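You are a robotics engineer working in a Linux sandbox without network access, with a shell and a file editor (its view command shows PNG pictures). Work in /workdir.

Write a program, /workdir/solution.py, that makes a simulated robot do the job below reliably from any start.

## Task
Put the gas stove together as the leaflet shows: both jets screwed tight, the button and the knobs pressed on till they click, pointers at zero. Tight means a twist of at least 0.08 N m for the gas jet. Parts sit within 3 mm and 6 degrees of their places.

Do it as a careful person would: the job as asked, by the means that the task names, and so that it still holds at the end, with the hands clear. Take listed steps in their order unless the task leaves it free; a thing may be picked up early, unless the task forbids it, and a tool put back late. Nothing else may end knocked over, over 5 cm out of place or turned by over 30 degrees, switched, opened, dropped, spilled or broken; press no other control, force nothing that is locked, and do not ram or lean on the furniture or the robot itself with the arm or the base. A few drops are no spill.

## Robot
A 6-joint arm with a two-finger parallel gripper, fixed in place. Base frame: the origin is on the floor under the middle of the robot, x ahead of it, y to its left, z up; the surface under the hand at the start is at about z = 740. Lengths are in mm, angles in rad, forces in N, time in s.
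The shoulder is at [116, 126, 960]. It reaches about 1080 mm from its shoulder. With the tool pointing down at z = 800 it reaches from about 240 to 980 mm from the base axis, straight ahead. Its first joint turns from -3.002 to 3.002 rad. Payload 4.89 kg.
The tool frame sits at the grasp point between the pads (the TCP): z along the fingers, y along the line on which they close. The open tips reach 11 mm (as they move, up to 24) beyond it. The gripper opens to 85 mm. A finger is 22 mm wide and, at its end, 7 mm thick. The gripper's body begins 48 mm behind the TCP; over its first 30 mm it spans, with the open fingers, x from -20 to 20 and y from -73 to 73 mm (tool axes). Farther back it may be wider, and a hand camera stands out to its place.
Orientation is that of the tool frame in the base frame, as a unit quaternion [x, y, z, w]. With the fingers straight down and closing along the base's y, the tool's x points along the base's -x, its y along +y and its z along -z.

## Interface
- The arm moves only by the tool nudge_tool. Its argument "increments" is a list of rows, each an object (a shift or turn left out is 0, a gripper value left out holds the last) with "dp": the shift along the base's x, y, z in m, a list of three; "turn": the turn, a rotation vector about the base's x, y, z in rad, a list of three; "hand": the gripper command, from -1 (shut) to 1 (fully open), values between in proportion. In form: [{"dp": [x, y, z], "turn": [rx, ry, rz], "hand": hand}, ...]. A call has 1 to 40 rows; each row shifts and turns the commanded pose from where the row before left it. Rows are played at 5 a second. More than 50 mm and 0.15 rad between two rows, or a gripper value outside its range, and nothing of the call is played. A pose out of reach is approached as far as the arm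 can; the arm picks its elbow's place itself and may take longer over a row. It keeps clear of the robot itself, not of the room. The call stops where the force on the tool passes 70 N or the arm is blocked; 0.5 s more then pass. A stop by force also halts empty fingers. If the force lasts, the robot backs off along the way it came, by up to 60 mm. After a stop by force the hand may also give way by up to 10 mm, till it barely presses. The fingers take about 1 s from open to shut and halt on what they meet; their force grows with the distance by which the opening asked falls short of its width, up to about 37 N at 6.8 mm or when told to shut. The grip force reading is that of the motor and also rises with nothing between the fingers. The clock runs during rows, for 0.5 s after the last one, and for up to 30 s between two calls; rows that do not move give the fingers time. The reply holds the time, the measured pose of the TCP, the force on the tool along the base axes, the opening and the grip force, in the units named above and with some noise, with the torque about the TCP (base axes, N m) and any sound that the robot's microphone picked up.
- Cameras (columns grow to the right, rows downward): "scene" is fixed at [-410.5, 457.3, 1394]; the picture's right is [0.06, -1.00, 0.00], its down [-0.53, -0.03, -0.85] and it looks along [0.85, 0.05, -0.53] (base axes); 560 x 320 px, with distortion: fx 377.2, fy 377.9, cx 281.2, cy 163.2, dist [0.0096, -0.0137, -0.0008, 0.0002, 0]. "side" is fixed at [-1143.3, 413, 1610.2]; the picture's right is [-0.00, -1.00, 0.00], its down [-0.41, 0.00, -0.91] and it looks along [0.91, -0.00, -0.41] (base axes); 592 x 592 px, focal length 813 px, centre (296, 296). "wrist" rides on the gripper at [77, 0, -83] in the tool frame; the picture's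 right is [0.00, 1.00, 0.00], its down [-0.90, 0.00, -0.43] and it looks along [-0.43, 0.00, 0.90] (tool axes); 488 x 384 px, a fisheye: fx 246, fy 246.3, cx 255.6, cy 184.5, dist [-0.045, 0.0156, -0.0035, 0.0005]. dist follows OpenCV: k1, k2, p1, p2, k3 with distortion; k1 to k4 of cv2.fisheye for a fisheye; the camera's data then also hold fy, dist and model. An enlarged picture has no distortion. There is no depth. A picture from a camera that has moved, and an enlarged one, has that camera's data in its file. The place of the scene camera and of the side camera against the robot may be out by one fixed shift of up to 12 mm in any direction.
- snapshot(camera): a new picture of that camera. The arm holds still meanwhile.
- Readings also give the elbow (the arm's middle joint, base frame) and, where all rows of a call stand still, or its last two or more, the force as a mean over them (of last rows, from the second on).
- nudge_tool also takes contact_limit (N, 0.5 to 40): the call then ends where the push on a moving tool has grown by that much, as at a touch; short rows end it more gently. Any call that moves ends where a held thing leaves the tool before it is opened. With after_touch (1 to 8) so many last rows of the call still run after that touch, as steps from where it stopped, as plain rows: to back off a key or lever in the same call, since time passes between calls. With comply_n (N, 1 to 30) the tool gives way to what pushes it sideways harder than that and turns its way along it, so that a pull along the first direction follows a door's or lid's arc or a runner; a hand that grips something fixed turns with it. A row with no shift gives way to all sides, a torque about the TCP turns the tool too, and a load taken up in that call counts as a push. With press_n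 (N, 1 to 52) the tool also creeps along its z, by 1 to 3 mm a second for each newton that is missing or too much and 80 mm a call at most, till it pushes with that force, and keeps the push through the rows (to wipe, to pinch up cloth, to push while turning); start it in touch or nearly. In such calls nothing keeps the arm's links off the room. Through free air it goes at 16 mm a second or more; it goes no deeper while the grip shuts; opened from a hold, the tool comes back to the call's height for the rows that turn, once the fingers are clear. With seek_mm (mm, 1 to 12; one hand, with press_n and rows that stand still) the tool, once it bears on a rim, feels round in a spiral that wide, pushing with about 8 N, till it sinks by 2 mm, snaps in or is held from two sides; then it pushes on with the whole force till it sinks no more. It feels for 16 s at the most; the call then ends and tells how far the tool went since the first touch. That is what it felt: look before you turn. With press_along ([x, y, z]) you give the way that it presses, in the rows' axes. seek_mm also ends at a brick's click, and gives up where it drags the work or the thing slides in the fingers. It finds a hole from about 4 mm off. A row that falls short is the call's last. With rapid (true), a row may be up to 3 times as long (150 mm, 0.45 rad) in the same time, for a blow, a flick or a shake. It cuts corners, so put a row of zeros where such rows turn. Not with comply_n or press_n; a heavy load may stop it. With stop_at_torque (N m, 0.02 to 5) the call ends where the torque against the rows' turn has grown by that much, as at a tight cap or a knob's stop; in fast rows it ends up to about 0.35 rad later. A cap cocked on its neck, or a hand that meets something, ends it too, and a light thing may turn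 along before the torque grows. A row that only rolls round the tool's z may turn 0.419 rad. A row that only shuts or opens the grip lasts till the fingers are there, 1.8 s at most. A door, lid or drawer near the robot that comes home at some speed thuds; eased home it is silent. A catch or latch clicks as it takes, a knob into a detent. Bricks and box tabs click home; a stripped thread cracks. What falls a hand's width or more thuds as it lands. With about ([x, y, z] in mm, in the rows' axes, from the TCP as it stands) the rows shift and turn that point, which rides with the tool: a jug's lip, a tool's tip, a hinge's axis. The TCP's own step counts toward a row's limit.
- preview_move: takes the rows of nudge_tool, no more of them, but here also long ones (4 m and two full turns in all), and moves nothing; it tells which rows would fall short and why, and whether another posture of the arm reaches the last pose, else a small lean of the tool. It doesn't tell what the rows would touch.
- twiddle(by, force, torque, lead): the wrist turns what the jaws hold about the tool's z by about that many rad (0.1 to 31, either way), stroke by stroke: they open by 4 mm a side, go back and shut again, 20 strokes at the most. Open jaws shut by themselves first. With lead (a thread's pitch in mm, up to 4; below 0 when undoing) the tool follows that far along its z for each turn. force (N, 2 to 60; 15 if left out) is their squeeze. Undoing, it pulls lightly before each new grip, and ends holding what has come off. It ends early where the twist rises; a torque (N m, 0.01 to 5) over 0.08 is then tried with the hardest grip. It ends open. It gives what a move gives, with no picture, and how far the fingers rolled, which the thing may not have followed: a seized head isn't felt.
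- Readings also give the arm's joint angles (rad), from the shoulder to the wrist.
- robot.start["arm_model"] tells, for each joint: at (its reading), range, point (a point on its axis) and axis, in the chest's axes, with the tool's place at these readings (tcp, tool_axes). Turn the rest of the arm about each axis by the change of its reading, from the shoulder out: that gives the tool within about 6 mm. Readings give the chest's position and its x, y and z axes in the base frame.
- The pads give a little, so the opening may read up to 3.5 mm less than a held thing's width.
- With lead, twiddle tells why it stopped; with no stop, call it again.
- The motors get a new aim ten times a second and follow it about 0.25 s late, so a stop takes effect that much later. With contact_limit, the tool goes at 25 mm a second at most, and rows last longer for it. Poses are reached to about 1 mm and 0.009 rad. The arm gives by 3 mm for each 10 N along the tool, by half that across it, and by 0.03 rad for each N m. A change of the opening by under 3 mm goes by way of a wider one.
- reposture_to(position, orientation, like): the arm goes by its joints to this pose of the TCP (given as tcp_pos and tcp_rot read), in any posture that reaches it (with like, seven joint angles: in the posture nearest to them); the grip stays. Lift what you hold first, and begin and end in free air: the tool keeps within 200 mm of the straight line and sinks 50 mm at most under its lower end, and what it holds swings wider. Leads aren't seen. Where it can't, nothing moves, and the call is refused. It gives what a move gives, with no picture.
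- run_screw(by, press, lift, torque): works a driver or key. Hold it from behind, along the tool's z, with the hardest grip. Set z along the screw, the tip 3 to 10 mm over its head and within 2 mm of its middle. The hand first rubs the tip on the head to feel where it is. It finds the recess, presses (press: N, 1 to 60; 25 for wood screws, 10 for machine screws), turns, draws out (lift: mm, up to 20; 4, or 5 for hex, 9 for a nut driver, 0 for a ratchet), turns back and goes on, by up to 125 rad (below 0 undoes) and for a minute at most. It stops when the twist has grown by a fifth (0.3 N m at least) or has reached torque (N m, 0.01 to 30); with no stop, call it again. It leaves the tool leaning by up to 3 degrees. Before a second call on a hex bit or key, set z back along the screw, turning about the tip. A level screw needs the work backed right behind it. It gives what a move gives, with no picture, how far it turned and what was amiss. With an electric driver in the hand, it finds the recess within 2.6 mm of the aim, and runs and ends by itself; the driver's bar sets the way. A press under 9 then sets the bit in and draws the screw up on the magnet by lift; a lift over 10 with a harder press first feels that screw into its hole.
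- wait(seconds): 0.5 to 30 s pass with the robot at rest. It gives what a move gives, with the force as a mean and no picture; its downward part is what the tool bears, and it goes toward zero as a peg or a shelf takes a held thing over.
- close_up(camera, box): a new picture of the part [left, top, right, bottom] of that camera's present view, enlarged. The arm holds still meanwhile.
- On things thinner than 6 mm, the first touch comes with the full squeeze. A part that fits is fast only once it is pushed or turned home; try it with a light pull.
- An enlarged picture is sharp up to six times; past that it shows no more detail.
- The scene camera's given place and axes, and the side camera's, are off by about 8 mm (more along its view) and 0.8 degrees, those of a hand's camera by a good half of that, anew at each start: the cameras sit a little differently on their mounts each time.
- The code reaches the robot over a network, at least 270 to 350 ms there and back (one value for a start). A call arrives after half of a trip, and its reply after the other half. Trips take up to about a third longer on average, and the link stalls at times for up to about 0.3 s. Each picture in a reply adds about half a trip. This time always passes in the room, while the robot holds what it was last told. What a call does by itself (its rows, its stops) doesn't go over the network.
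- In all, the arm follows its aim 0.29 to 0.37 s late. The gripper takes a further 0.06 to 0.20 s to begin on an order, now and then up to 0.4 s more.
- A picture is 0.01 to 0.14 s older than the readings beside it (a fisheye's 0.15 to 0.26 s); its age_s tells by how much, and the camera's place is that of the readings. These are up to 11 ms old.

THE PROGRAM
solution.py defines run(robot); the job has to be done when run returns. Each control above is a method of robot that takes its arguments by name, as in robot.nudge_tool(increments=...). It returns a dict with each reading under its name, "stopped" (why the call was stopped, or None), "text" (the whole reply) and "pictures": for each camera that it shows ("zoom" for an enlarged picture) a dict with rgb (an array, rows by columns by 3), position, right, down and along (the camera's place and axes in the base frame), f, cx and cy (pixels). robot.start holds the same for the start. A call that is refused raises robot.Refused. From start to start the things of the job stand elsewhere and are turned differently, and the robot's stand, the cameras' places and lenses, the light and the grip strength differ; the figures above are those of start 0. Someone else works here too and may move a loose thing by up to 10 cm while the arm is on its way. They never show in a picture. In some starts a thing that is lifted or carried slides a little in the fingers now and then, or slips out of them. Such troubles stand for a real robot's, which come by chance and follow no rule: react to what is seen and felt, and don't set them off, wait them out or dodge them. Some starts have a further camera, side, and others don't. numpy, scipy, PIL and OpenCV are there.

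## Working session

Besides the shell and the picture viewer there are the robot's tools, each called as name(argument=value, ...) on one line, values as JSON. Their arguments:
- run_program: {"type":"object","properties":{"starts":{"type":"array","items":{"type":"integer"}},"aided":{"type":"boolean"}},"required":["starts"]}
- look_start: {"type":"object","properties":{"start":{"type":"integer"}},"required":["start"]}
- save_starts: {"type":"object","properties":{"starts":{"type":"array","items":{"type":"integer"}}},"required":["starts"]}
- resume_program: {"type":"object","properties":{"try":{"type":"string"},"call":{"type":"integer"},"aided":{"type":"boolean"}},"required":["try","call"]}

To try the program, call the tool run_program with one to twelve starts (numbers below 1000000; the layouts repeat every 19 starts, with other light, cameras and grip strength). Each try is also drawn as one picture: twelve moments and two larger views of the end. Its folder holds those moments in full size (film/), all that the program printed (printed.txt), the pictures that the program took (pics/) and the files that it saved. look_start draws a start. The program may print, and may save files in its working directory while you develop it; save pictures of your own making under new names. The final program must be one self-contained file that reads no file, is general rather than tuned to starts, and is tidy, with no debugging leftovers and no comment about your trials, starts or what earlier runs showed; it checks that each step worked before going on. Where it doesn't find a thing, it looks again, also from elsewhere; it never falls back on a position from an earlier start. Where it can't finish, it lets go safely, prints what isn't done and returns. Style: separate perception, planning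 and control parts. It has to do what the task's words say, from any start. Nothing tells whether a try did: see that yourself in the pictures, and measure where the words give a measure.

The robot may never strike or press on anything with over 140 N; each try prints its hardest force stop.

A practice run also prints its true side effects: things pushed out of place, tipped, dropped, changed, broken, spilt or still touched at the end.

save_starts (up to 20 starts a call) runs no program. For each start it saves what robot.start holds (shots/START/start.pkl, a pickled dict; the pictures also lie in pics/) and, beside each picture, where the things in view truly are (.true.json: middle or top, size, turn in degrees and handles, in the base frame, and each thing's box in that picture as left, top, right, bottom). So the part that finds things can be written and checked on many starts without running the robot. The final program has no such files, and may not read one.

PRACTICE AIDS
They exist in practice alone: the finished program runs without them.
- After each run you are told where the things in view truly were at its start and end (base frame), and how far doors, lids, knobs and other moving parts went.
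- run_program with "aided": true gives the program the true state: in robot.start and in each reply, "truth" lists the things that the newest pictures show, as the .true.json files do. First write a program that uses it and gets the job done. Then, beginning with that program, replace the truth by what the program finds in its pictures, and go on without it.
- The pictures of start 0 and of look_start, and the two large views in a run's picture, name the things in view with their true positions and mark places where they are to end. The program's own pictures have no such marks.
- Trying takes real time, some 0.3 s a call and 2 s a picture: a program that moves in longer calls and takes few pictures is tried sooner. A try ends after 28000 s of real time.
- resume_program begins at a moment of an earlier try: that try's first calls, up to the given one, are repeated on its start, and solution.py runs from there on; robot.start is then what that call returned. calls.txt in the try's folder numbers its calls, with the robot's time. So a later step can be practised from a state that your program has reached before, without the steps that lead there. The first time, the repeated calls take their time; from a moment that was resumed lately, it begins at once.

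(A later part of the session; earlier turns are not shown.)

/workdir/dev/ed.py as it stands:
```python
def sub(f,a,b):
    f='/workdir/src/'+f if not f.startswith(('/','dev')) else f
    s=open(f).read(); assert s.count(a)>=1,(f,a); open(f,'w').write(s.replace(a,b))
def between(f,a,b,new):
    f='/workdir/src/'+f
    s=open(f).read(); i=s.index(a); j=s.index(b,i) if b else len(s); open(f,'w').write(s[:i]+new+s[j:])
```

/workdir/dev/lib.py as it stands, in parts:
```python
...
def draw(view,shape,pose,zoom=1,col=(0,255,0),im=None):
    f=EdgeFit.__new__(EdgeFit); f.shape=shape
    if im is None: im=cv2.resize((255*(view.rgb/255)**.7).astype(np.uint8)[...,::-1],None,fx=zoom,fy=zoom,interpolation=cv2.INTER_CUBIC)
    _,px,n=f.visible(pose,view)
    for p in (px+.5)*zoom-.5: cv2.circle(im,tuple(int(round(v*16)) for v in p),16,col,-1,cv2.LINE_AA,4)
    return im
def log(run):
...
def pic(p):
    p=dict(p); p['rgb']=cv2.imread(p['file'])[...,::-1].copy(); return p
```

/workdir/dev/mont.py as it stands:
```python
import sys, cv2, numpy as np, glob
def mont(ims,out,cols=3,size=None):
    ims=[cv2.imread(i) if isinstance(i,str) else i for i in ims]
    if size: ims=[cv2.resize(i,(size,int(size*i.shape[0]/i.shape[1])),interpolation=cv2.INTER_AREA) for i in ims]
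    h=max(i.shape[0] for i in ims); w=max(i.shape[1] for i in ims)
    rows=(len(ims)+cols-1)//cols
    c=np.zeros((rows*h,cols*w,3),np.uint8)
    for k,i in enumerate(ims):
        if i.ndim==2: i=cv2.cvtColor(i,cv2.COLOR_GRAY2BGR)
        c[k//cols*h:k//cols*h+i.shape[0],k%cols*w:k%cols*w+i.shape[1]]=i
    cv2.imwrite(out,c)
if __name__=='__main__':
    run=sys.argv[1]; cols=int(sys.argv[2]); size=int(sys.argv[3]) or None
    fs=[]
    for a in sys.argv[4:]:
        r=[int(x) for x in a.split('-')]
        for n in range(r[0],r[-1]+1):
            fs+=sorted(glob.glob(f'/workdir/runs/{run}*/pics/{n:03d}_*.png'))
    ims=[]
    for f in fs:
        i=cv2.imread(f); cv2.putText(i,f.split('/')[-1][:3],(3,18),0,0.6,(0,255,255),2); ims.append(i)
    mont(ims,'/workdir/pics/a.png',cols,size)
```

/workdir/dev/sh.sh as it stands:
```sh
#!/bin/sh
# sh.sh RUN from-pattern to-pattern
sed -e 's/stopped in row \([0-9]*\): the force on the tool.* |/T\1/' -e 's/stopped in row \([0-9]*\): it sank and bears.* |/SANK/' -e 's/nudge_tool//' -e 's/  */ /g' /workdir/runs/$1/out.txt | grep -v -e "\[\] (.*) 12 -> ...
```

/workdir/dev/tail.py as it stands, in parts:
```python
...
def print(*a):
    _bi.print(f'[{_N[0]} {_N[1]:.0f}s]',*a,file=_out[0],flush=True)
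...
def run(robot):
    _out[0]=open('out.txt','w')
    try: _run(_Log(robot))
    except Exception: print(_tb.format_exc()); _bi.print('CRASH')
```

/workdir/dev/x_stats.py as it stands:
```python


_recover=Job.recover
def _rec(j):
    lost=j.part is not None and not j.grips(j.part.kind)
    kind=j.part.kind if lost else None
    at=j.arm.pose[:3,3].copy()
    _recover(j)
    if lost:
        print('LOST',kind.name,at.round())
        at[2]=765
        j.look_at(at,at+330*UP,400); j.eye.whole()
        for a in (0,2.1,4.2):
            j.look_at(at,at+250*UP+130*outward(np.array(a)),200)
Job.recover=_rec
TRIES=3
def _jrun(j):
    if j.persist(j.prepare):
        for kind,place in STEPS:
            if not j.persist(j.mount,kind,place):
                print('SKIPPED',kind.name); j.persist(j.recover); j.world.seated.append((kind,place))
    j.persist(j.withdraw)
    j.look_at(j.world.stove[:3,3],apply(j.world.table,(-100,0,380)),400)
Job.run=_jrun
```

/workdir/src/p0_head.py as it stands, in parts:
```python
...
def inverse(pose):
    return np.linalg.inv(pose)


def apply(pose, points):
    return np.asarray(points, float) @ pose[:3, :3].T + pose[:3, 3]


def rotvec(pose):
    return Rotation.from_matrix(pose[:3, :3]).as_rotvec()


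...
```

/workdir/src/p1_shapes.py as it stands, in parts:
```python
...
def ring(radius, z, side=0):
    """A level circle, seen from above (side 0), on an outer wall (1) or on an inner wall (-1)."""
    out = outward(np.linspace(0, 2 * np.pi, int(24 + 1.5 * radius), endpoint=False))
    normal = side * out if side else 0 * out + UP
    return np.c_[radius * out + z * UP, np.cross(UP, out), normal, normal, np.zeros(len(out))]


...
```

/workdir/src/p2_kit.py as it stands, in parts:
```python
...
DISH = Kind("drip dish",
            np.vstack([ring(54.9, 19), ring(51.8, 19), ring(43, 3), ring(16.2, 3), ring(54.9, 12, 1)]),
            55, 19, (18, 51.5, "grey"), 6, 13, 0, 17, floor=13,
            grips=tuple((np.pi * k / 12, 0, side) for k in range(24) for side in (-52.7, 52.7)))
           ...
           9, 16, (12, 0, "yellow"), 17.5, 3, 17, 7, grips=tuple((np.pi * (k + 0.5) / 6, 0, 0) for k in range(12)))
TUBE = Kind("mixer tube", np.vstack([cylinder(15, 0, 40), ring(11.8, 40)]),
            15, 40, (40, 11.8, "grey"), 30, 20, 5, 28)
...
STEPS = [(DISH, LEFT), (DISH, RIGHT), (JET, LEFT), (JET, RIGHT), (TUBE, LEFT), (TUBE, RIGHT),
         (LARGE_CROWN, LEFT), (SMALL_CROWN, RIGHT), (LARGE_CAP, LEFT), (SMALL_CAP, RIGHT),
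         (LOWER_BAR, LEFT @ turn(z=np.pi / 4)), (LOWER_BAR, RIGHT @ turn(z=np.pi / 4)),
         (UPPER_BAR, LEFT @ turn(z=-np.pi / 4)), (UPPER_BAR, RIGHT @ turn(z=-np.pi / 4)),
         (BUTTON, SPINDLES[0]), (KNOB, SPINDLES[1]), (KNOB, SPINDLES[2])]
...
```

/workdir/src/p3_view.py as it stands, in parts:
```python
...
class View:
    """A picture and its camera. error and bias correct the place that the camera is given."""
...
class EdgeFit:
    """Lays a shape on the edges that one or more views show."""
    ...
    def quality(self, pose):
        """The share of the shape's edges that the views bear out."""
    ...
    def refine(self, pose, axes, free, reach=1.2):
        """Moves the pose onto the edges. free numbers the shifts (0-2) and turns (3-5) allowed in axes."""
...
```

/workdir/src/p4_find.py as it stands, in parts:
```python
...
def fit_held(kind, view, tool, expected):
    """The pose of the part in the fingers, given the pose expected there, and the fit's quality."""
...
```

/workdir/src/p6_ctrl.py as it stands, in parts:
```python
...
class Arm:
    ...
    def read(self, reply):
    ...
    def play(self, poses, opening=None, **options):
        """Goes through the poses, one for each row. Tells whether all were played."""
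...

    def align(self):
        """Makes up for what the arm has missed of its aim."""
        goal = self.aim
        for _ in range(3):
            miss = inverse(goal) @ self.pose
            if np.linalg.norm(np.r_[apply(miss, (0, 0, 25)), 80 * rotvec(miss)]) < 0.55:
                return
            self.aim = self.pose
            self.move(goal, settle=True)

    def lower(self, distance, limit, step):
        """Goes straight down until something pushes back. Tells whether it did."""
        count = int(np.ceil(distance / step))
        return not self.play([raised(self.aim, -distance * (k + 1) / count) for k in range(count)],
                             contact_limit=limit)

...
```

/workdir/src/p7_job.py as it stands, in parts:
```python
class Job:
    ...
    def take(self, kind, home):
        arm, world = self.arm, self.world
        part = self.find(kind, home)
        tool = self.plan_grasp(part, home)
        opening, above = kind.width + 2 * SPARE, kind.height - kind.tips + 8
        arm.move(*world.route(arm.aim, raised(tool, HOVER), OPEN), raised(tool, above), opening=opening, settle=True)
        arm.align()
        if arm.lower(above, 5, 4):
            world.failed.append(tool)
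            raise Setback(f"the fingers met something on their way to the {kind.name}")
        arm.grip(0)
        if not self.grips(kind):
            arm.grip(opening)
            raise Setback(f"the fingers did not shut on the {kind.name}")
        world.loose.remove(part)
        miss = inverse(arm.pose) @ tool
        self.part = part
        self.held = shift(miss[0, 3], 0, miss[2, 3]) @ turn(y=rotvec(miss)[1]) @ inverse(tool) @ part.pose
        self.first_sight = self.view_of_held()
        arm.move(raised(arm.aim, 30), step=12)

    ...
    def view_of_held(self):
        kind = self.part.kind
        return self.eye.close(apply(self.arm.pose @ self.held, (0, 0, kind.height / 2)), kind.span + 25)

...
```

run_program(starts=[0,3,17], aided=true)

```text
start 0: the program ran to its end; ended at 359 s after 125 calls; force stops 0; side effects: none; picture: runs/015_start0/film.png
truly, at the start (base frame, mm): gas stove body middle [527.0, 476.0, 775.0], turned -47.0 degrees; drip dish middle [389.0, 709.0, 749.0], turned -42.0 degrees; mixer tube middle [286.0, 556.0, 760.0], turned 157.0 degrees; large flame crown middle [146.0, 642.0, 752.0], turned 115.0 degrees; large burner cap middle [362.0, 356.0, 747.0], turned -82.0 degrees; lower pan bar middle [286.0, 800.0, 793.0], turned 50.0 degrees; upper pan bar middle [255.0, 825.0, 793.0], turned 50.0 degrees; drip dish middle [788.0, 374.0, 749.0], turned -46.0 degrees; mixer tube middle [459.0, 230.0, 760.0], turned 89.0 degrees; small flame crown middle [844.0, 115.0, 752.0], turned -178.0 degrees; small burner cap middle [633.0, 134.0, 747.0], turned -33.0 degrees; lower pan bar middle [837.0, 279.0, 793.0], turned 42.0 degrees; upper pan bar middle [864.0, 249.0, 793.0], turned 42.0 degrees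; gas jet middle [288.0, 455.0, 748.0], turned 13.0 degrees; stove knob middle [307.0, 634.0, 753.0], turned -53.0 degrees; gas jet middle [378.0, 252.0, 748.0], turned 139.0 degrees
truly, at the end (base frame, mm): gas stove body middle [527.0, 476.0, 775.0], turned -47.0 degrees; drip dish middle [476.0, 551.0, 795.0], turned -74.0 degrees; mixer tube middle [476.0, 551.0, 811.0], turned -174.0 degrees; large flame crown middle [476.0, 551.0, 835.0], turned 84.0 degrees; large burner cap middle [476.0, 552.0, 848.0], turned -69.0 degrees; lower pan bar middle [286.0, 800.0, 793.0], turned 50.0 degrees; upper pan bar middle [255.0, 825.0, 793.0], turned 50.0 degrees; drip dish middle [788.0, 374.0, 749.0], turned -46.0 degrees; mixer tube middle [459.0, 230.0, 760.0], turned 89.0 degrees; small flame crown middle [844.0, 115.0, 752.0], turned -178.0 degrees; small burner cap middle [633.0, 134.0, 747.0], turned -33.0 degrees; lower pan bar middle [837.0, 279.0, 793.0], turned 42.0 degrees; upper pan bar middle [864.0, 249.0, 793.0], turned 42.0 degrees; gas jet middle [475.0, 551.0, 811.0], turned 149.0 degrees; stove knob middle [307.0, 634.0, 753.0], turned -53.0 degrees; gas jet middle [378.0, 252.0, 748.0], turned 139.0 degrees

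start 3: the program ran to its end; ended at 304 s after 133 calls; force stops 0; side effects: none; picture: runs/015_start3/film.png
truly, at the start (base frame, mm): gas stove body middle [488.0, 604.0, 775.0], turned -46.0 degrees; drip dish middle [383.0, 857.0, 749.0], turned -43.0 degrees; mixer tube middle [233.0, 624.0, 760.0], turned -48.0 degrees; large flame crown middle [377.0, 432.0, 752.0], turned 49.0 degrees; large burner cap middle [82.0, 697.0, 747.0], turned -165.0 degrees; lower pan bar middle [306.0, 906.0, 793.0], turned 43.0 degrees; upper pan bar middle [279.0, 936.0, 793.0], turned 43.0 degrees; drip dish middle [735.0, 472.0, 749.0], turned -54.0 degrees; mixer tube middle [455.0, 319.0, 760.0], turned 103.0 degrees; small flame crown middle [581.0, 376.0, 752.0], turned -152.0 degrees; small burner cap middle [523.0, 176.0, 747.0], turned 165.0 degrees; lower pan bar middle [775.0, 302.0, 793.0], turned 63.0 degrees; upper pan bar middle [811.0, 284.0, 793.0], turned 63.0 degrees; gas jet middle [149.0, 652.0, 748.0], turned 106.0 degrees; stove knob middle [285.0, 709.0, 753.0], turned -72.0 degrees; gas jet middle [481.0, 277.0, 748.0], turned 169.0 degrees
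truly, at the end (base frame, mm): gas stove body middle [488.0, 604.0, 775.0], turned -46.0 degrees; drip dish middle [383.0, 857.0, 749.0], turned -43.0 degrees; mixer tube middle [233.0, 624.0, 760.0], turned -48.0 degrees; large flame crown middle [377.0, 432.0, 752.0], turned 49.0 degrees; large burner cap middle [82.0, 697.0, 747.0], turned -165.0 degrees; lower pan bar middle [435.0, 678.0, 834.0], turned -1.0 degrees; upper pan bar middle [435.0, 677.0, 834.0], turned 89.0 degrees; drip dish middle [735.0, 472.0, 749.0], turned -54.0 degrees; mixer tube middle [455.0, 319.0, 760.0], turned 103.0 degrees; small flame crown middle [581.0, 376.0, 752.0], turned -152.0 degrees; small burner cap middle [523.0, 176.0, 747.0], turned 165.0 degrees; lower pan bar middle [775.0, 302.0, 793.0], turned 63.0 degrees; upper pan bar middle [810.0, 284.0, 793.0], turned 63.0 degrees; gas jet middle [149.0, 652.0, 748.0], turned 106.0 degrees; stove knob middle [367.0, 612.0, 803.0], turned -46.0 degrees; gas jet middle [481.0, 277.0, 748.0], turned 169.0 degrees

start 17: the program ran to its end; ended at 392 s after 178 calls; force stops 0; side effects: none; picture: runs/015_start17/film.png
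truly, at the start (base frame, mm): gas stove body middle [557.0, 379.0, 775.0], turned -42.0 degrees; drip dish middle [416.0, 614.0, 749.0], turned -54.0 degrees; mixer tube middle [267.0, 748.0, 760.0], turned 20.0 degrees; large flame crown middle [354.0, 518.0, 752.0], turned -38.0 degrees; large burner cap middle [308.0, 336.0, 747.0], turned 151.0 degrees; lower pan bar middle [328.0, 675.0, 793.0], turned 45.0 degrees; upper pan bar middle [300.0, 704.0, 793.0], turned 45.0 degrees; drip dish middle [792.0, 225.0, 749.0], turned 51.0 degrees; mixer tube middle [524.0, 30.0, 760.0], turned 9.0 degrees; small flame crown middle [475.0, 189.0, 752.0], turned -106.0 degrees; small burner cap middle [1002.0, 79.0, 747.0], turned 145.0 degrees; lower pan bar middle [870.0, 166.0, 793.0], turned 45.0 degrees; upper pan bar middle [899.0, 138.0, 793.0], turned 45.0 degrees; gas jet middle [255.0, 453.0, 748.0], turned -106.0 degrees; stove knob middle [195.0, 473.0, 753.0], turned -5.0 degrees; gas jet middle [708.0, 175.0, 748.0], turned 25.0 degrees
truly, at the end (base frame, mm): gas stove body middle [557.0, 379.0, 775.0], turned -42.0 degrees; drip dish middle [582.0, 4.0, 749.0], turned -161.0 degrees; mixer tube middle [500.0, 449.0, 811.0], turned -81.0 degrees; large flame crown middle [354.0, 518.0, 752.0], turned -38.0 degrees; large burner cap middle [308.0, 336.0, 747.0], turned 151.0 degrees; lower pan bar middle [328.0, 675.0, 793.0], turned 45.0 degrees; upper pan bar middle [300.0, 704.0, 793.0], turned 45.0 degrees; drip dish middle [792.0, 225.0, 749.0], turned 51.0 degrees; mixer tube middle [632.0, 328.0, 811.0], turned 42.0 degrees; small flame crown middle [632.0, 328.0, 835.0], turned -88.0 degrees; small burner cap middle [632.0, 329.0, 848.0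], turned 163.0 degrees; lower pan bar middle [870.0, 166.0, 793.0], turned 45.0 degrees; upper pan bar middle [899.0, 138.0, 793.0], turned 45.0 degrees; gas jet middle [255.0, 453.0, 748.0], turned -106.0 degrees; stove knob middle [436.0, 379.0, 803.0], turned -42.0 degrees; gas jet middle [708.0, 175.0, 748.0], turned 25.0 degrees
```

```bash
cd /workdir && for s in 0 3 17; do echo "#### $s"; dev/sh.sh 015_start$s "" "" 150 | grep -v -e fit_standing -e "take ->"; done; python3 - <<'E'
exec(open('/workdir/dev/lib.py').read())
def notes(run):
    out=[]
    with open(f'/workdir/runs/{run}/notes.pkl','rb') as f:
        while True:
            try: out.append(pickle.load(f))
            except EOFError: return out
for s in (0,3,17):
    e=lambda m:np.linalg.norm(np.r_[apply(m,(0,0,25)),80*rotvec(m)])
    print(s,' '.join('%d:%.1f>%.1f'%(n['n'],e(n['before']),e(n['after'])) for n in notes(f'015_start{s}') if n['tag']=='align'))
L=log('015_start0'); print(json.dumps(L[12][2].get('truth'))[:600])
E
```

```text
#### 0
[1 2s] == mount drip dish (-90.0 0.0 0.0 y0.0 t0.0)
[14 34s] fit_held drip dish (440.0 590.0 869.9 y43.2 t0.5) (0.5 -52.7 36.6 y75.0 t0.2) -> [(0.1 -46.9 48.9 y75.0 t13.4) 0.70] 
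[19 50s] {'contact_limit': 3} z 822.6 F [-0.3, 0.1, -1.0] w 6.9 | T18 
[19 50s] insert -> None feet [[0.6, 0.3, 0.3]]
[19 50s] seat -> True over 0.3
[23 56s] fit_seated drip dish (475.2 550.8 785.7 y-46.8 t0.0) -> [0.40 0.91] 
[23 56s] == mount gas jet (-90.0 0.0 0.0 y0.0 t0.0)
[36 87s] fit_held gas jet (474.6 551.5 865.9 y-166.7 t0.2) (-0.1 -0.0 26.3 y15.0 t0.0) -> [(-0.7 -0.1 26.3 y15.0 t0.0) 0.79] 
[41 100s] {'contact_limit': 3} z 831.8 F [-0.2, -0.5, 0.6] w 17.1 | T7 
[42 102s] {'press_n': 4, 'comply_n': 2} z 831.8 F [-0.7, -0.1, 3.2] w 17.1 | | 
[42 102s] insert -> None feet [[0.7, -0.1, 2.8]]
[43 111s] {'press_n': 4} z 830.8 F [-0.6, -0.7, 3.9] w 17.1 | | 
[50 188s] twiddle {'by': 31, 'force': 20, 'torque': 0.14, 'lead': 1.0} z 829.7 F [-0.6, -0.1, -0.2] w 25.9 | the twist at the wrist rose to the torque
[54 195s] fit_seated gas jet (475.2 550.8 802.7 y-46.8 t0.0) -> [1.00 0.82] 
[54 195s] == mount mixer tube (-90.0 0.0 0.0 y0.0 t0.0)
[67 224s] fit_held mixer tube (474.4 549.8 892.2 y43.3 t0.2) (-0.4 0.0 44.0 y15.0 t0.3) -> [(-1.6 -0.2 47.0 y15.0 t1.2) 0.67] 
[72 240s] {'contact_limit': 3} z 841.3 F [0.2, 0.1, 0.8] w 28.9 | T22 
[73 243s] {'press_n': 4, 'comply_n': 2} z 835.8 F [0.4, 1.1, -0.5] w 28.9 | | 
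[73 243s] insert -> None feet [[1.4, -0.0, -1.8]]
[73 243s] seat -> True over -1.8
[77 249s] fit_seated mixer tube (475.2 550.8 790.7 y-46.8 t0.0) -> [-0.50 0.67] 
[77 249s] == mount large flame crown (-90.0 0.0 0.0 y0.0 t0.0)
[91 281s] fit_held large flame crown (475.9 552.9 894.6 y43.1 t0.2) (0.4 -0.0 32.6 y75.0 t0.1) -> [(0.2 -0.5 32.6 y75.0 t0.1) 0.79] 
[96 296s] {'contact_limit': 3} z 855.3 F [0.2, 0.0, -0.3] w 57.3 | T12 
[96 296s] insert -> None feet [[0.4, -0.5, 0.0]]
[96 296s] seat -> True over 0.0
[100 302s] fit_seated large flame crown (475.2 550.8 822.7 y-46.8 t0.0) -> [-0.50 0.85] 
[100 302s] == mount large burner cap (-90.0 0.0 0.0 y0.0 t0.0)
[114 332s] fit_held large burner cap (473.9 549.8 903.2 y43.3 t0.1) (-0.4 -0.0 26.5 y30.0 t0.2) -> [(0.0 -0.1 26.5 y30.0 t0.2) 0.84] 
[119 347s] {'contact_limit': 3} z 867.3 F [-0.2, -0.1, -1.7] w 57.9 | T11 
[119 347s] insert -> None feet [[0.9, 0.6, 0.1]]
[119 347s] seat -> True over 0.1
[123 353s] fit_seated large burner cap (475.2 550.8 840.7 y-46.8 t0.0) -> [2.80 0.69] 
[123 353s] == recover 
#### 3
[1 2s] == mount lower pan bar (-90.0 0.0 0.0 y45.0 t0.0)
[14 32s] fit_held lower pan bar (391.7 680.0 936.3 y-1.3 t9.2) (-26.0 0.0 109.6 y180.0 t9.2) -> [(-29.0 0.2 109.6 y180.0 t9.2) 0.70] 
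[19 47s] {'contact_limit': 3} z 890.1 F [0.0, 0.3, -1.8] w 6.0 | T18 
[19 47s] insert -> None feet [[-74.6, 0.3, 1.1], [73.4, 0.1, -0.0]]
[19 47s] seat -> True over 1.1
[23 53s] fit_seated lower pan bar (435.2 678.0 785.9 y-1.0 t0.0) -> [-2.00 0.09] 
[23 53s] == mount upper pan bar (-90.0 0.0 0.0 y-45.0 t0.0)
[36 85s] fit_held upper pan bar (434.5 632.1 936.5 y88.7 t13.7) (-19.6 0.0 112.1 y180.0 t13.8) -> [(-22.0 0.3 112.1 y180.0 t13.8) 0.70] 
[37 85s] fit_lean (435.2 678.0 785.9 y-1.0 t0.0) -> [0.78] 
[42 101s] {'contact_limit': 3} z 890.2 F [0.2, 0.4, -2.4] w 5.9 | T20 
[42 101s] insert -> None feet [[-74.1, -0.6, 0.3], [73.9, -0.2, 0.1]]
[42 101s] seat -> True over 0.3
[46 107s] fit_seated upper pan bar (435.2 678.0 785.9 y-91.0 t0.0) -> [7.30 0.82] 
[46 107s] == mount button (0.0 -95.0 0.0 y0.0 t0.0)
[59 137s] fit_held button (427.9 546.5 860.7 y43.8 t0.3) (-1.0 0.0 29.1 y30.0 t0.1) -> [(-0.8 0.1 29.1 y30.0 t0.1) 0.77] 
[64 151s] {'contact_limit': 3} z 818.9 F [0.6, -0.4, -2.0] w 18.8 | T15 snap
[64 151s] insert -> None feet [[0.2, -0.1, -0.1]]
[64 151s] click -> True over -0.1
[68 158s] fit_seated button (429.2 547.3 789.9 y-46.0 t0.0) -> [-0.20 0.95] 
[68 158s] == mount knob (-90.0 -95.0 0.0 y0.0 t0.0)
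[81 187s] fit_held knob (363.0 609.2 872.3 y44.2 t9.8) (2.7 0.0 41.1 y90.0 t9.6) -> [(2.7 0.4 41.1 y90.0 t9.6) 0.61] 
[86 201s] {'contact_limit': 3} z 830.7 F [0.0, -1.1, -2.3] w 8.3 | T15 snap
[86 201s] insert -> None feet [[-0.3, -0.1, -0.2]]
[86 201s] click -> True over -0.2
[90 207s] fit_seated knob (366.8 612.1 789.9 y-46.0 t0.0) -> [0.10 0.82] 
[90 207s] == mount knob (90.0 -95.0 0.0 y0.0 t0.0)
[103 233s] fit_held knob (490.6 482.0 870.4 y43.8 t0.6) (0.2 0.0 39.2 y90.0 t0.5) -> [(0.5 0.3 39.2 y90.0 t0.5) 0.58] 
[108 247s] {'contact_limit': 3} z 829.3 F [-0.6, -1.2, -2.3] w 8.2 | T15 snap
[108 247s] insert -> None feet [[-0.1, -0.4, 0.2]]
[108 247s] click -> True over 0.2
[112 253s] fit_seated knob (491.7 482.5 789.9 y-46.0 t0.0) -> [-1.10 0.84] 
[122 277s] == recover 
[123 279s] == set_down 
[129 296s] {'contact_limit': 3} z 851.5 F [0.4, 0.4, -2.0] w 5.9 | T18 
[129 296s] insert -> None feet [[-73.7, 0.2, 0.0], [74.3, 1.4, 0.2]]
[131 299s] == recover 
#### 17
[1 2s] == mount mixer tube (-90.0 0.0 0.0 y0.0 t0.0)
[17 44s] fit_held mixer tube (493.9 444.3 891.4 y32.6 t18.0) (5.9 0.0 42.5 y135.0 t18.3) -> [(5.2 0.0 45.4 y135.0 t19.8) 0.80] 
[22 60s] {'contact_limit': 3} z 837.7 F [1.3, 3.2, -0.4] w 29.2 | T22 
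[23 62s] {'press_n': 4, 'comply_n': 2} z 833.4 F [0.3, 2.2, 5.4] w 29.2 | | 
[23 62s] insert -> None feet [[-0.5, 1.0, -2.2]]
[23 62s] seat -> True over -2.2
[28 70s] fit_seated mixer tube (500.2 449.7 791.2 y-42.5 t0.0) -> [-0.80 0.74] 
[28 70s] == mount mixer tube (90.0 0.0 0.0 y0.0 t0.0)
[42 100s] fit_held mixer tube (633.1 330.1 894.2 y17.8 t0.3) (-0.8 0.0 43.8 y-15.0 t0.2) -> [(-0.7 -0.1 43.8 y-15.0 t0.2) 0.65] 
[48 118s] {'contact_limit': 3} z 834.8 F [-0.9, -1.1, 0.7] w 29.8 | T25 
[48 118s] insert -> None feet [[0.3, 0.5, -0.2]]
[48 118s] seat -> True over -0.2
[52 124s] fit_seated mixer tube (632.8 328.0 791.2 y-42.5 t0.0) -> [0.10 0.74] 
[52 124s] == mount small flame crown (90.0 0.0 0.0 y0.0 t0.0)
[65 151s] fit_held small flame crown (633.1 327.5 893.6 y17.1 t0.1) (-0.9 0.0 33.4 y0.0 t0.0) -> [(-0.9 -0.0 33.4 y0.0 t0.0) 0.86] 
[70 165s] {'contact_limit': 3} z 856.7 F [0.8, 0.3, 0.1] w 42.3 | T12 
[70 165s] insert -> None feet [[-0.8, 0.5, 0.1]]
[70 165s] seat -> True over 0.1
[75 172s] fit_seated small flame crown (632.8 328.0 823.2 y-42.5 t0.0) -> [-2.00 0.82] 
[75 172s] == mount small burner cap (90.0 0.0 0.0 y0.0 t0.0)
[90 204s] fit_held small burner cap (627.6 326.5 904.7 y17.3 t9.3) (0.9 0.0 29.4 y0.0 t9.2) -> [(0.6 -0.1 29.8 y0.0 t9.7) 0.77] 
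[97 220s] {'contact_limit': 3} z 870.3 F [0.0, 0.7, -0.6] w 44.0 | T11 
[97 220s] insert -> None feet [[0.0, 0.8, -0.4]]
[97 220s] seat -> True over -0.4
[102 227s] fit_seated small burner cap (632.8 328.0 841.2 y-42.5 t0.0) -> [-0.50 0.80] 
[102 227s] == mount knob (-90.0 -95.0 0.0 y0.0 t0.0)
[115 253s] fit_held knob (435.5 378.9 873.1 y47.8 t0.3) (-1.0 0.0 40.3 y90.0 t0.2) -> [(-0.9 0.1 40.3 y90.0 t0.2) 0.56] 
[121 267s] {'contact_limit': 3} z 839.7 F [-2.5, 0.4, 1.0] w 8.1 | T7 
[122 269s] {'press_n': 4, 'comply_n': 2} z 836.3 F [-2.7, 0.3, 1.4] w 8.1 | | 
[122 269s] insert -> None feet [[0.6, 0.1, 5.8]]
[123 272s] {'press_n': 12, 'comply_n': 3} z 830.6 F [-2.7, -1.6, 12.5] w 8.1 | | snap
[123 272s] click -> True over 0.1
[128 279s] fit_seated knob (435.9 379.7 790.2 y-42.5 t0.0) -> [-1.40 0.79] 
[128 279s] == mount knob (90.0 -95.0 0.0 y0.0 t0.0)
[142 306s] fit_held knob (568.8 258.6 869.8 y47.6 t0.4) (-0.1 0.0 39.4 y90.0 t0.0) -> [(-0.1 0.1 39.4 y90.0 t0.0) 0.56] 
[147 320s] {'contact_limit': 3} z 830.5 F [0.5, -0.4, 0.4] w 8.2 | T13 
[147 320s] insert -> None feet [[0.2, 0.3, 0.9]]
[148 322s] {'press_n': 12, 'comply_n': 3} z 829.6 F [-3.6, -0.9, 12.2] w 8.2 | | snap
[148 322s] click -> True over -0.0
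[154 331s] fit_seated knob (568.6 258.0 790.2 y-42.5 t0.0) -> [-0.50 0.83] 
[164 356s] == recover 
[165 358s] == set_down 
[172 380s] {'contact_limit': 3} z 779.4 F [-0.4, 0.2, 0.8] w 4.4 | T18 
[173 382s] {'press_n': 4, 'comply_n': 2} z 779.4 F [-0.5, 0.2, 5.7] w 4.4 | | 
[173 382s] insert -> None feet [[0.9, -0.6, 1.6]]
[176 386s] == recover 
0 3:24.9>25.5 3:25.6>25.4 3:23.8>25.3 3:24.8>25.0 3:26.2>25.2 3:24.4>25.0 3:24.7>24.8 3:25.9>25.1 3:24.8>24.7 3:24.6>25.4 3:26.1>25.4
3 3:24.6>25.8 3:25.4>24.6 3:24.9>25.3 3:25.5>24.7 3:25.2>25.0 3:24.9>25.9 3:24.4>24.3 3:25.0>25.4 3:24.0>26.0 3:25.4>24.3 3:23.3>24.8 3:24.8>24.8
17 3:25.8>25.6 3:25.5>25.5 3:25.2>25.1 3:24.9>25.3 3:23.9>25.8 3:25.5>25.3 3:26.9>24.4 4:26.3>26.2 3:24.7>25.3 4:24.8>24.3 3:25.9>24.5 3:24.5>24.7 3:25.4>24.2 3:23.7>25.3
[{"name": "gas stove body", "centre": [527.0, 476.0, 775.0], "size": [360.0, 227.0, 70.0], "yaw": -47.0, "tilt": 0, "foot_top_z": [740.0, 810.0]}, {"name": "drip dish", "centre": [474.0, 554.0, 831.0], "size": [110.0, 110.0, 19.0], "yaw": -74.0, "tilt": 13, "foot_top_z": [804.0, 857.0]}, {"name": "mixer tube", "centre": [286.0, 556.0, 760.0], "size": [30.0, 29.0, 40.0], "yaw": 157.0, "tilt": 0, "foot_top_z": [740.0, 780.0]}, {"name": "large flame crown", "centre": [146.0, 642.0, 752.0], "size": [58.0, 58.0, 24.0], "yaw": 115.0, "tilt": 0, "foot_top_z": [740.0, 764.0]}, {"name": "large burner c
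```

```bash
cd /workdir && python3 - <<'E'
exec(open('/workdir/dev/ed.py').read())
sub('p6_ctrl.py',"np.r_[apply(miss, (0, 0, 25)), 80 * rotvec(miss)]) < 0.55","np.r_[apply(miss, (0, 0, 25)) - (0, 0, 25), 80 * rotvec(miss)]) < 0.7")
open('/workdir/dev/lib.py','a').write('''
def notes(run,tag=None):
    out=[]
    with open(f'/workdir/runs/{run}/notes.pkl','rb') as f:
        while True:
            try: out.append(pickle.load(f))
            except EOFError: return [n for n in out if tag in (None,n['tag'])]
KINDS={k.name:k for k,_ in STEPS}
def eye_of(run):
    n=notes(run,'take_stock')
    if n: return n[0]['eye']
    st=run.split('start')[1]
    return pickle.load(open(sorted(glob.glob(f'/workdir/dev/cache_st_*_start{st}.pkl'))[-1],'rb'))['eye']
def view_at(L,c,eye): return View(pic(list(L[c][2]['pictures'].values())[0]),eye[2],eye[1])
def held_pairs(run):
    L=log(run); eye=eye_of(run); out=[]; first=None
    for n in notes(run,'view_of_held'):
        n['view']=view_at(L,n['call'],eye); n['truth']=L[n['call']][2].get('truth'); n['kind']=KINDS[n['kind']]
        if 'hand' in L[n['call']-1][1].get('increments',[{}])[0]: first=n
        else: out.append((first,n))
    return out
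''')
E
python3 - <<'E'
exec(open('/workdir/dev/lib.py').read())
e=lambda m:np.linalg.norm(np.r_[apply(m,(0,0,25))-(0,0,25),80*rotvec(m)])
for s in (0,3,17):
    print(s,' '.join('%.1f>%.1f'%(e(n['before']),e(n['after'])) for n in notes(f'015_start{s}','align')))
ims=[]
for s in (0,3,17):
    for a,b in held_pairs(f'015_start{s}'):
        k=a['kind']; r=[]
        if k is DISH: continue
        for n in (a,b):
            fit=EdgeFit(k.shape,[n['view']]); p=fit.refine(n['tool']@n['held'],n['tool'],(0,1,2,4))
            c=k.shape[:,:3].mean(0); h=inverse(n['tool'])@p
            r.append(np.r_[apply(h,c)-apply(n['held'],c),np.degrees(rotvec(h@inverse(n['held']))[1]),fit.quality(p)])
            ims.append(draw(n['view'],k.shape,p))
        print('%-18s'%k.name,r[0].round(1),r[1].round(1),'diff',(r[1]-r[0]).round(1))
mont(ims[:24],'/workdir/pics/a.png',6,260)
E
```

```text
0 0.8>0.8 1.0>0.7 1.6>0.6 0.8>0.4 1.4>1.2 1.2>0.7 1.3>1.0 1.0>0.4 0.5>1.1 0.9>1.2 1.8>1.2
3 1.0>1.4 1.1>0.9 0.7>0.9 0.7>0.8 0.8>1.0 0.7>1.2 0.8>1.2 0.8>0.7 1.7>1.5 0.6>0.9 1.9>0.6 0.6>0.7
17 1.2>1.3 0.9>0.8 1.4>0.5 2.4>0.9 1.5>1.0 0.7>1.5 3.7>1.3 2.9>1.3 0.8>0.8 1.7>1.2 2.0>1.5 1.6>0.9 1.4>1.2 2.1>1.0
gas jet            [-1.2 -0.1  1.5  1.8  0.8] [ 0.  -0.1 -0.8  0.1  0.8] diff [ 1.2 -0.1 -2.4 -1.7  0. ]
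mixer tube         [-0.4  0.2  0.4 -0.5  0.6] [-0.  -0.2 -0.1 -0.1  0.5] diff [ 0.3 -0.3 -0.5  0.4 -0.1]
large flame crown  [-0.3  0.1 -0.1  0.1  0.8] [-0.3 -0.5  0.1  0.   0.8] diff [ 0.  -0.6  0.1 -0.1 -0. ]
large burner cap   [-0.3 -0.2  0.   2.2  0.8] [ 0.  -0.1  0.1  0.6  0.8] diff [ 0.3  0.1  0.1 -1.6  0. ]
lower pan bar      [-2.2  0.7  6.2  0.3  0.8] [-2.9  0.3  4.2  1.6  0.7] diff [-0.7 -0.5 -2.   1.3 -0.1]
upper pan bar      [-4.4  0.1  2.4 -4.4  0.8] [-4.   0.5  5.5 -0.4  0.7] diff [ 0.4  0.4  3.1  4.  -0.1]
button             [-1.1  0.3  1.4  1.4  0.7] [ 0.2  0.1 -0.  -0.   0.8] diff [ 1.3 -0.2 -1.5 -1.4  0. ]
knob               [-0.3  0.1  1.  -0.   0.6] [-0.4  0.4  0.8  0.   0.6] diff [-0.   0.2 -0.1  0.1  0. ]
knob               [-0.6  0.2  1.8  0.6  0.6] [-0.3  0.4  1.3  0.2  0.6] diff [ 0.4  0.1 -0.5 -0.4  0. ]
mixer tube         [-0.9  0.2  0.8 -0.8  0.4] [ 0.4  0.1 -0.4 -0.5  0.7] diff [ 1.3 -0.1 -1.2  0.3  0.3]
mixer tube         [-0.7 -0.1  0.3 -0.6  0.5] [ 0.3 -0.1 -0.2 -0.1  0.6] diff [ 0.9 -0.  -0.5  0.5  0.1]
small flame crown  [-0.   0.1  0.  -0.4  0.8] [-0.  -0.   0.  -0.3  0.9] diff [-0.  -0.1  0.   0.1  0.1]
small burner cap   [-0.3 -0.1  0.6  0.6  0.8] [-0.2 -0.1  0.2  0.7  0.8] diff [ 0.1  0.1 -0.3  0.1 -0. ]
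knob               [ 0.4  0.2 -0.2 -0.3  0.6] [-0.1  0.1  0.3 -0.   0.6] diff [-0.5 -0.1  0.5  0.3 -0. ]
knob               [-0.2 -0.2  0.6  0.   0.6] [-0.   0.1  0.1 -0.1  0.6] diff [ 0.2  0.3 -0.5 -0.1 -0. ]
```

View /workdir/pics/a.png

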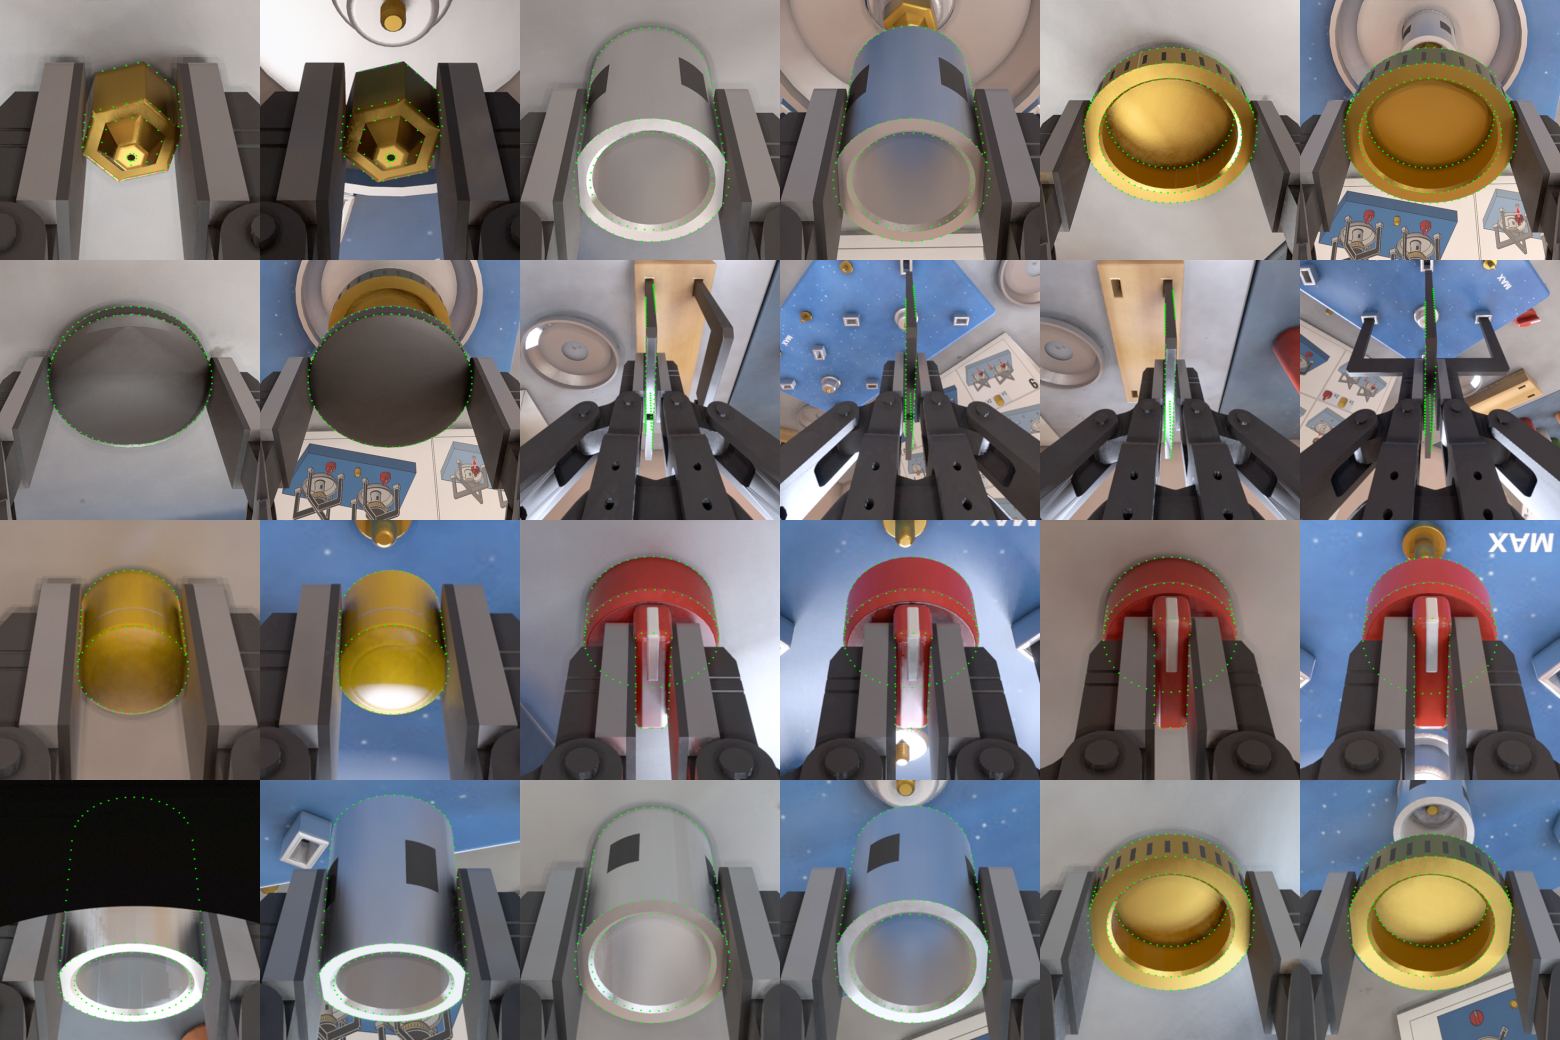

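```bash
cd /workdir && python3 - <<'E'
exec(open('/workdir/dev/ed.py').read())
sub('p2_kit.py',"ring(11.8, 40)]","ring(12.3, 40), ring(11.3, 39, -1)]")
between('p6_ctrl.py','    def align(self):','    def lower(','''    def align(self):
        """Makes up for what the arm has missed of its aim. A part of each miss is chance, and is left."""
        goal = self.aim
        for allowed in (0.7, 1.3, 1.3):
            miss = inverse(goal) @ self.pose
            if np.linalg.norm(np.r_[miss[:3, 3], 80 * rotvec(miss)]) < allowed:
                return
            self.aim = self.reach.between(goal, self.pose)[0](0.7)
            self.play([goal] * 3)

''')
sub('p7_job.py',"        self.first_sight = self.view_of_held()\n","")
sub('dev/lib.py',"""        if 'hand' in L[n['call']-1][1].get('increments',[{}])[0]: first=n""","""        if 'hand' in L[n['call']-1][1].get('increments',[{}])[0] and L[n['call']-1][1]['increments'][0]['hand']==-1: first=n""")
E
python3 - <<'E'
exec(open('/workdir/dev/lib.py').read())
for s in (0,17):
    for a,b in held_pairs(f'015_start{s}'):
        if a['kind'] is TUBE:
            for n in (a,b):
                h,q=fit_held(TUBE,n['view'],n['tool'],n['held']); print((h-n['held'])[:3,3].round(1),round(q,2))
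E
dev/build.sh dev/x_stats.py dev/tail.py
```

```text
[ 0.1  0.1 -0. ] 0.76
[-0.2 -0.2 -0. ] 0.7
[-0.1  0.1 -0. ] 0.56
[ 0.1  0.1 -0. ] 0.79
[-0.2 -0.1  0. ] 0.75
[ 0.1 -0.1 -0. ] 0.85
1655 solution.py
```

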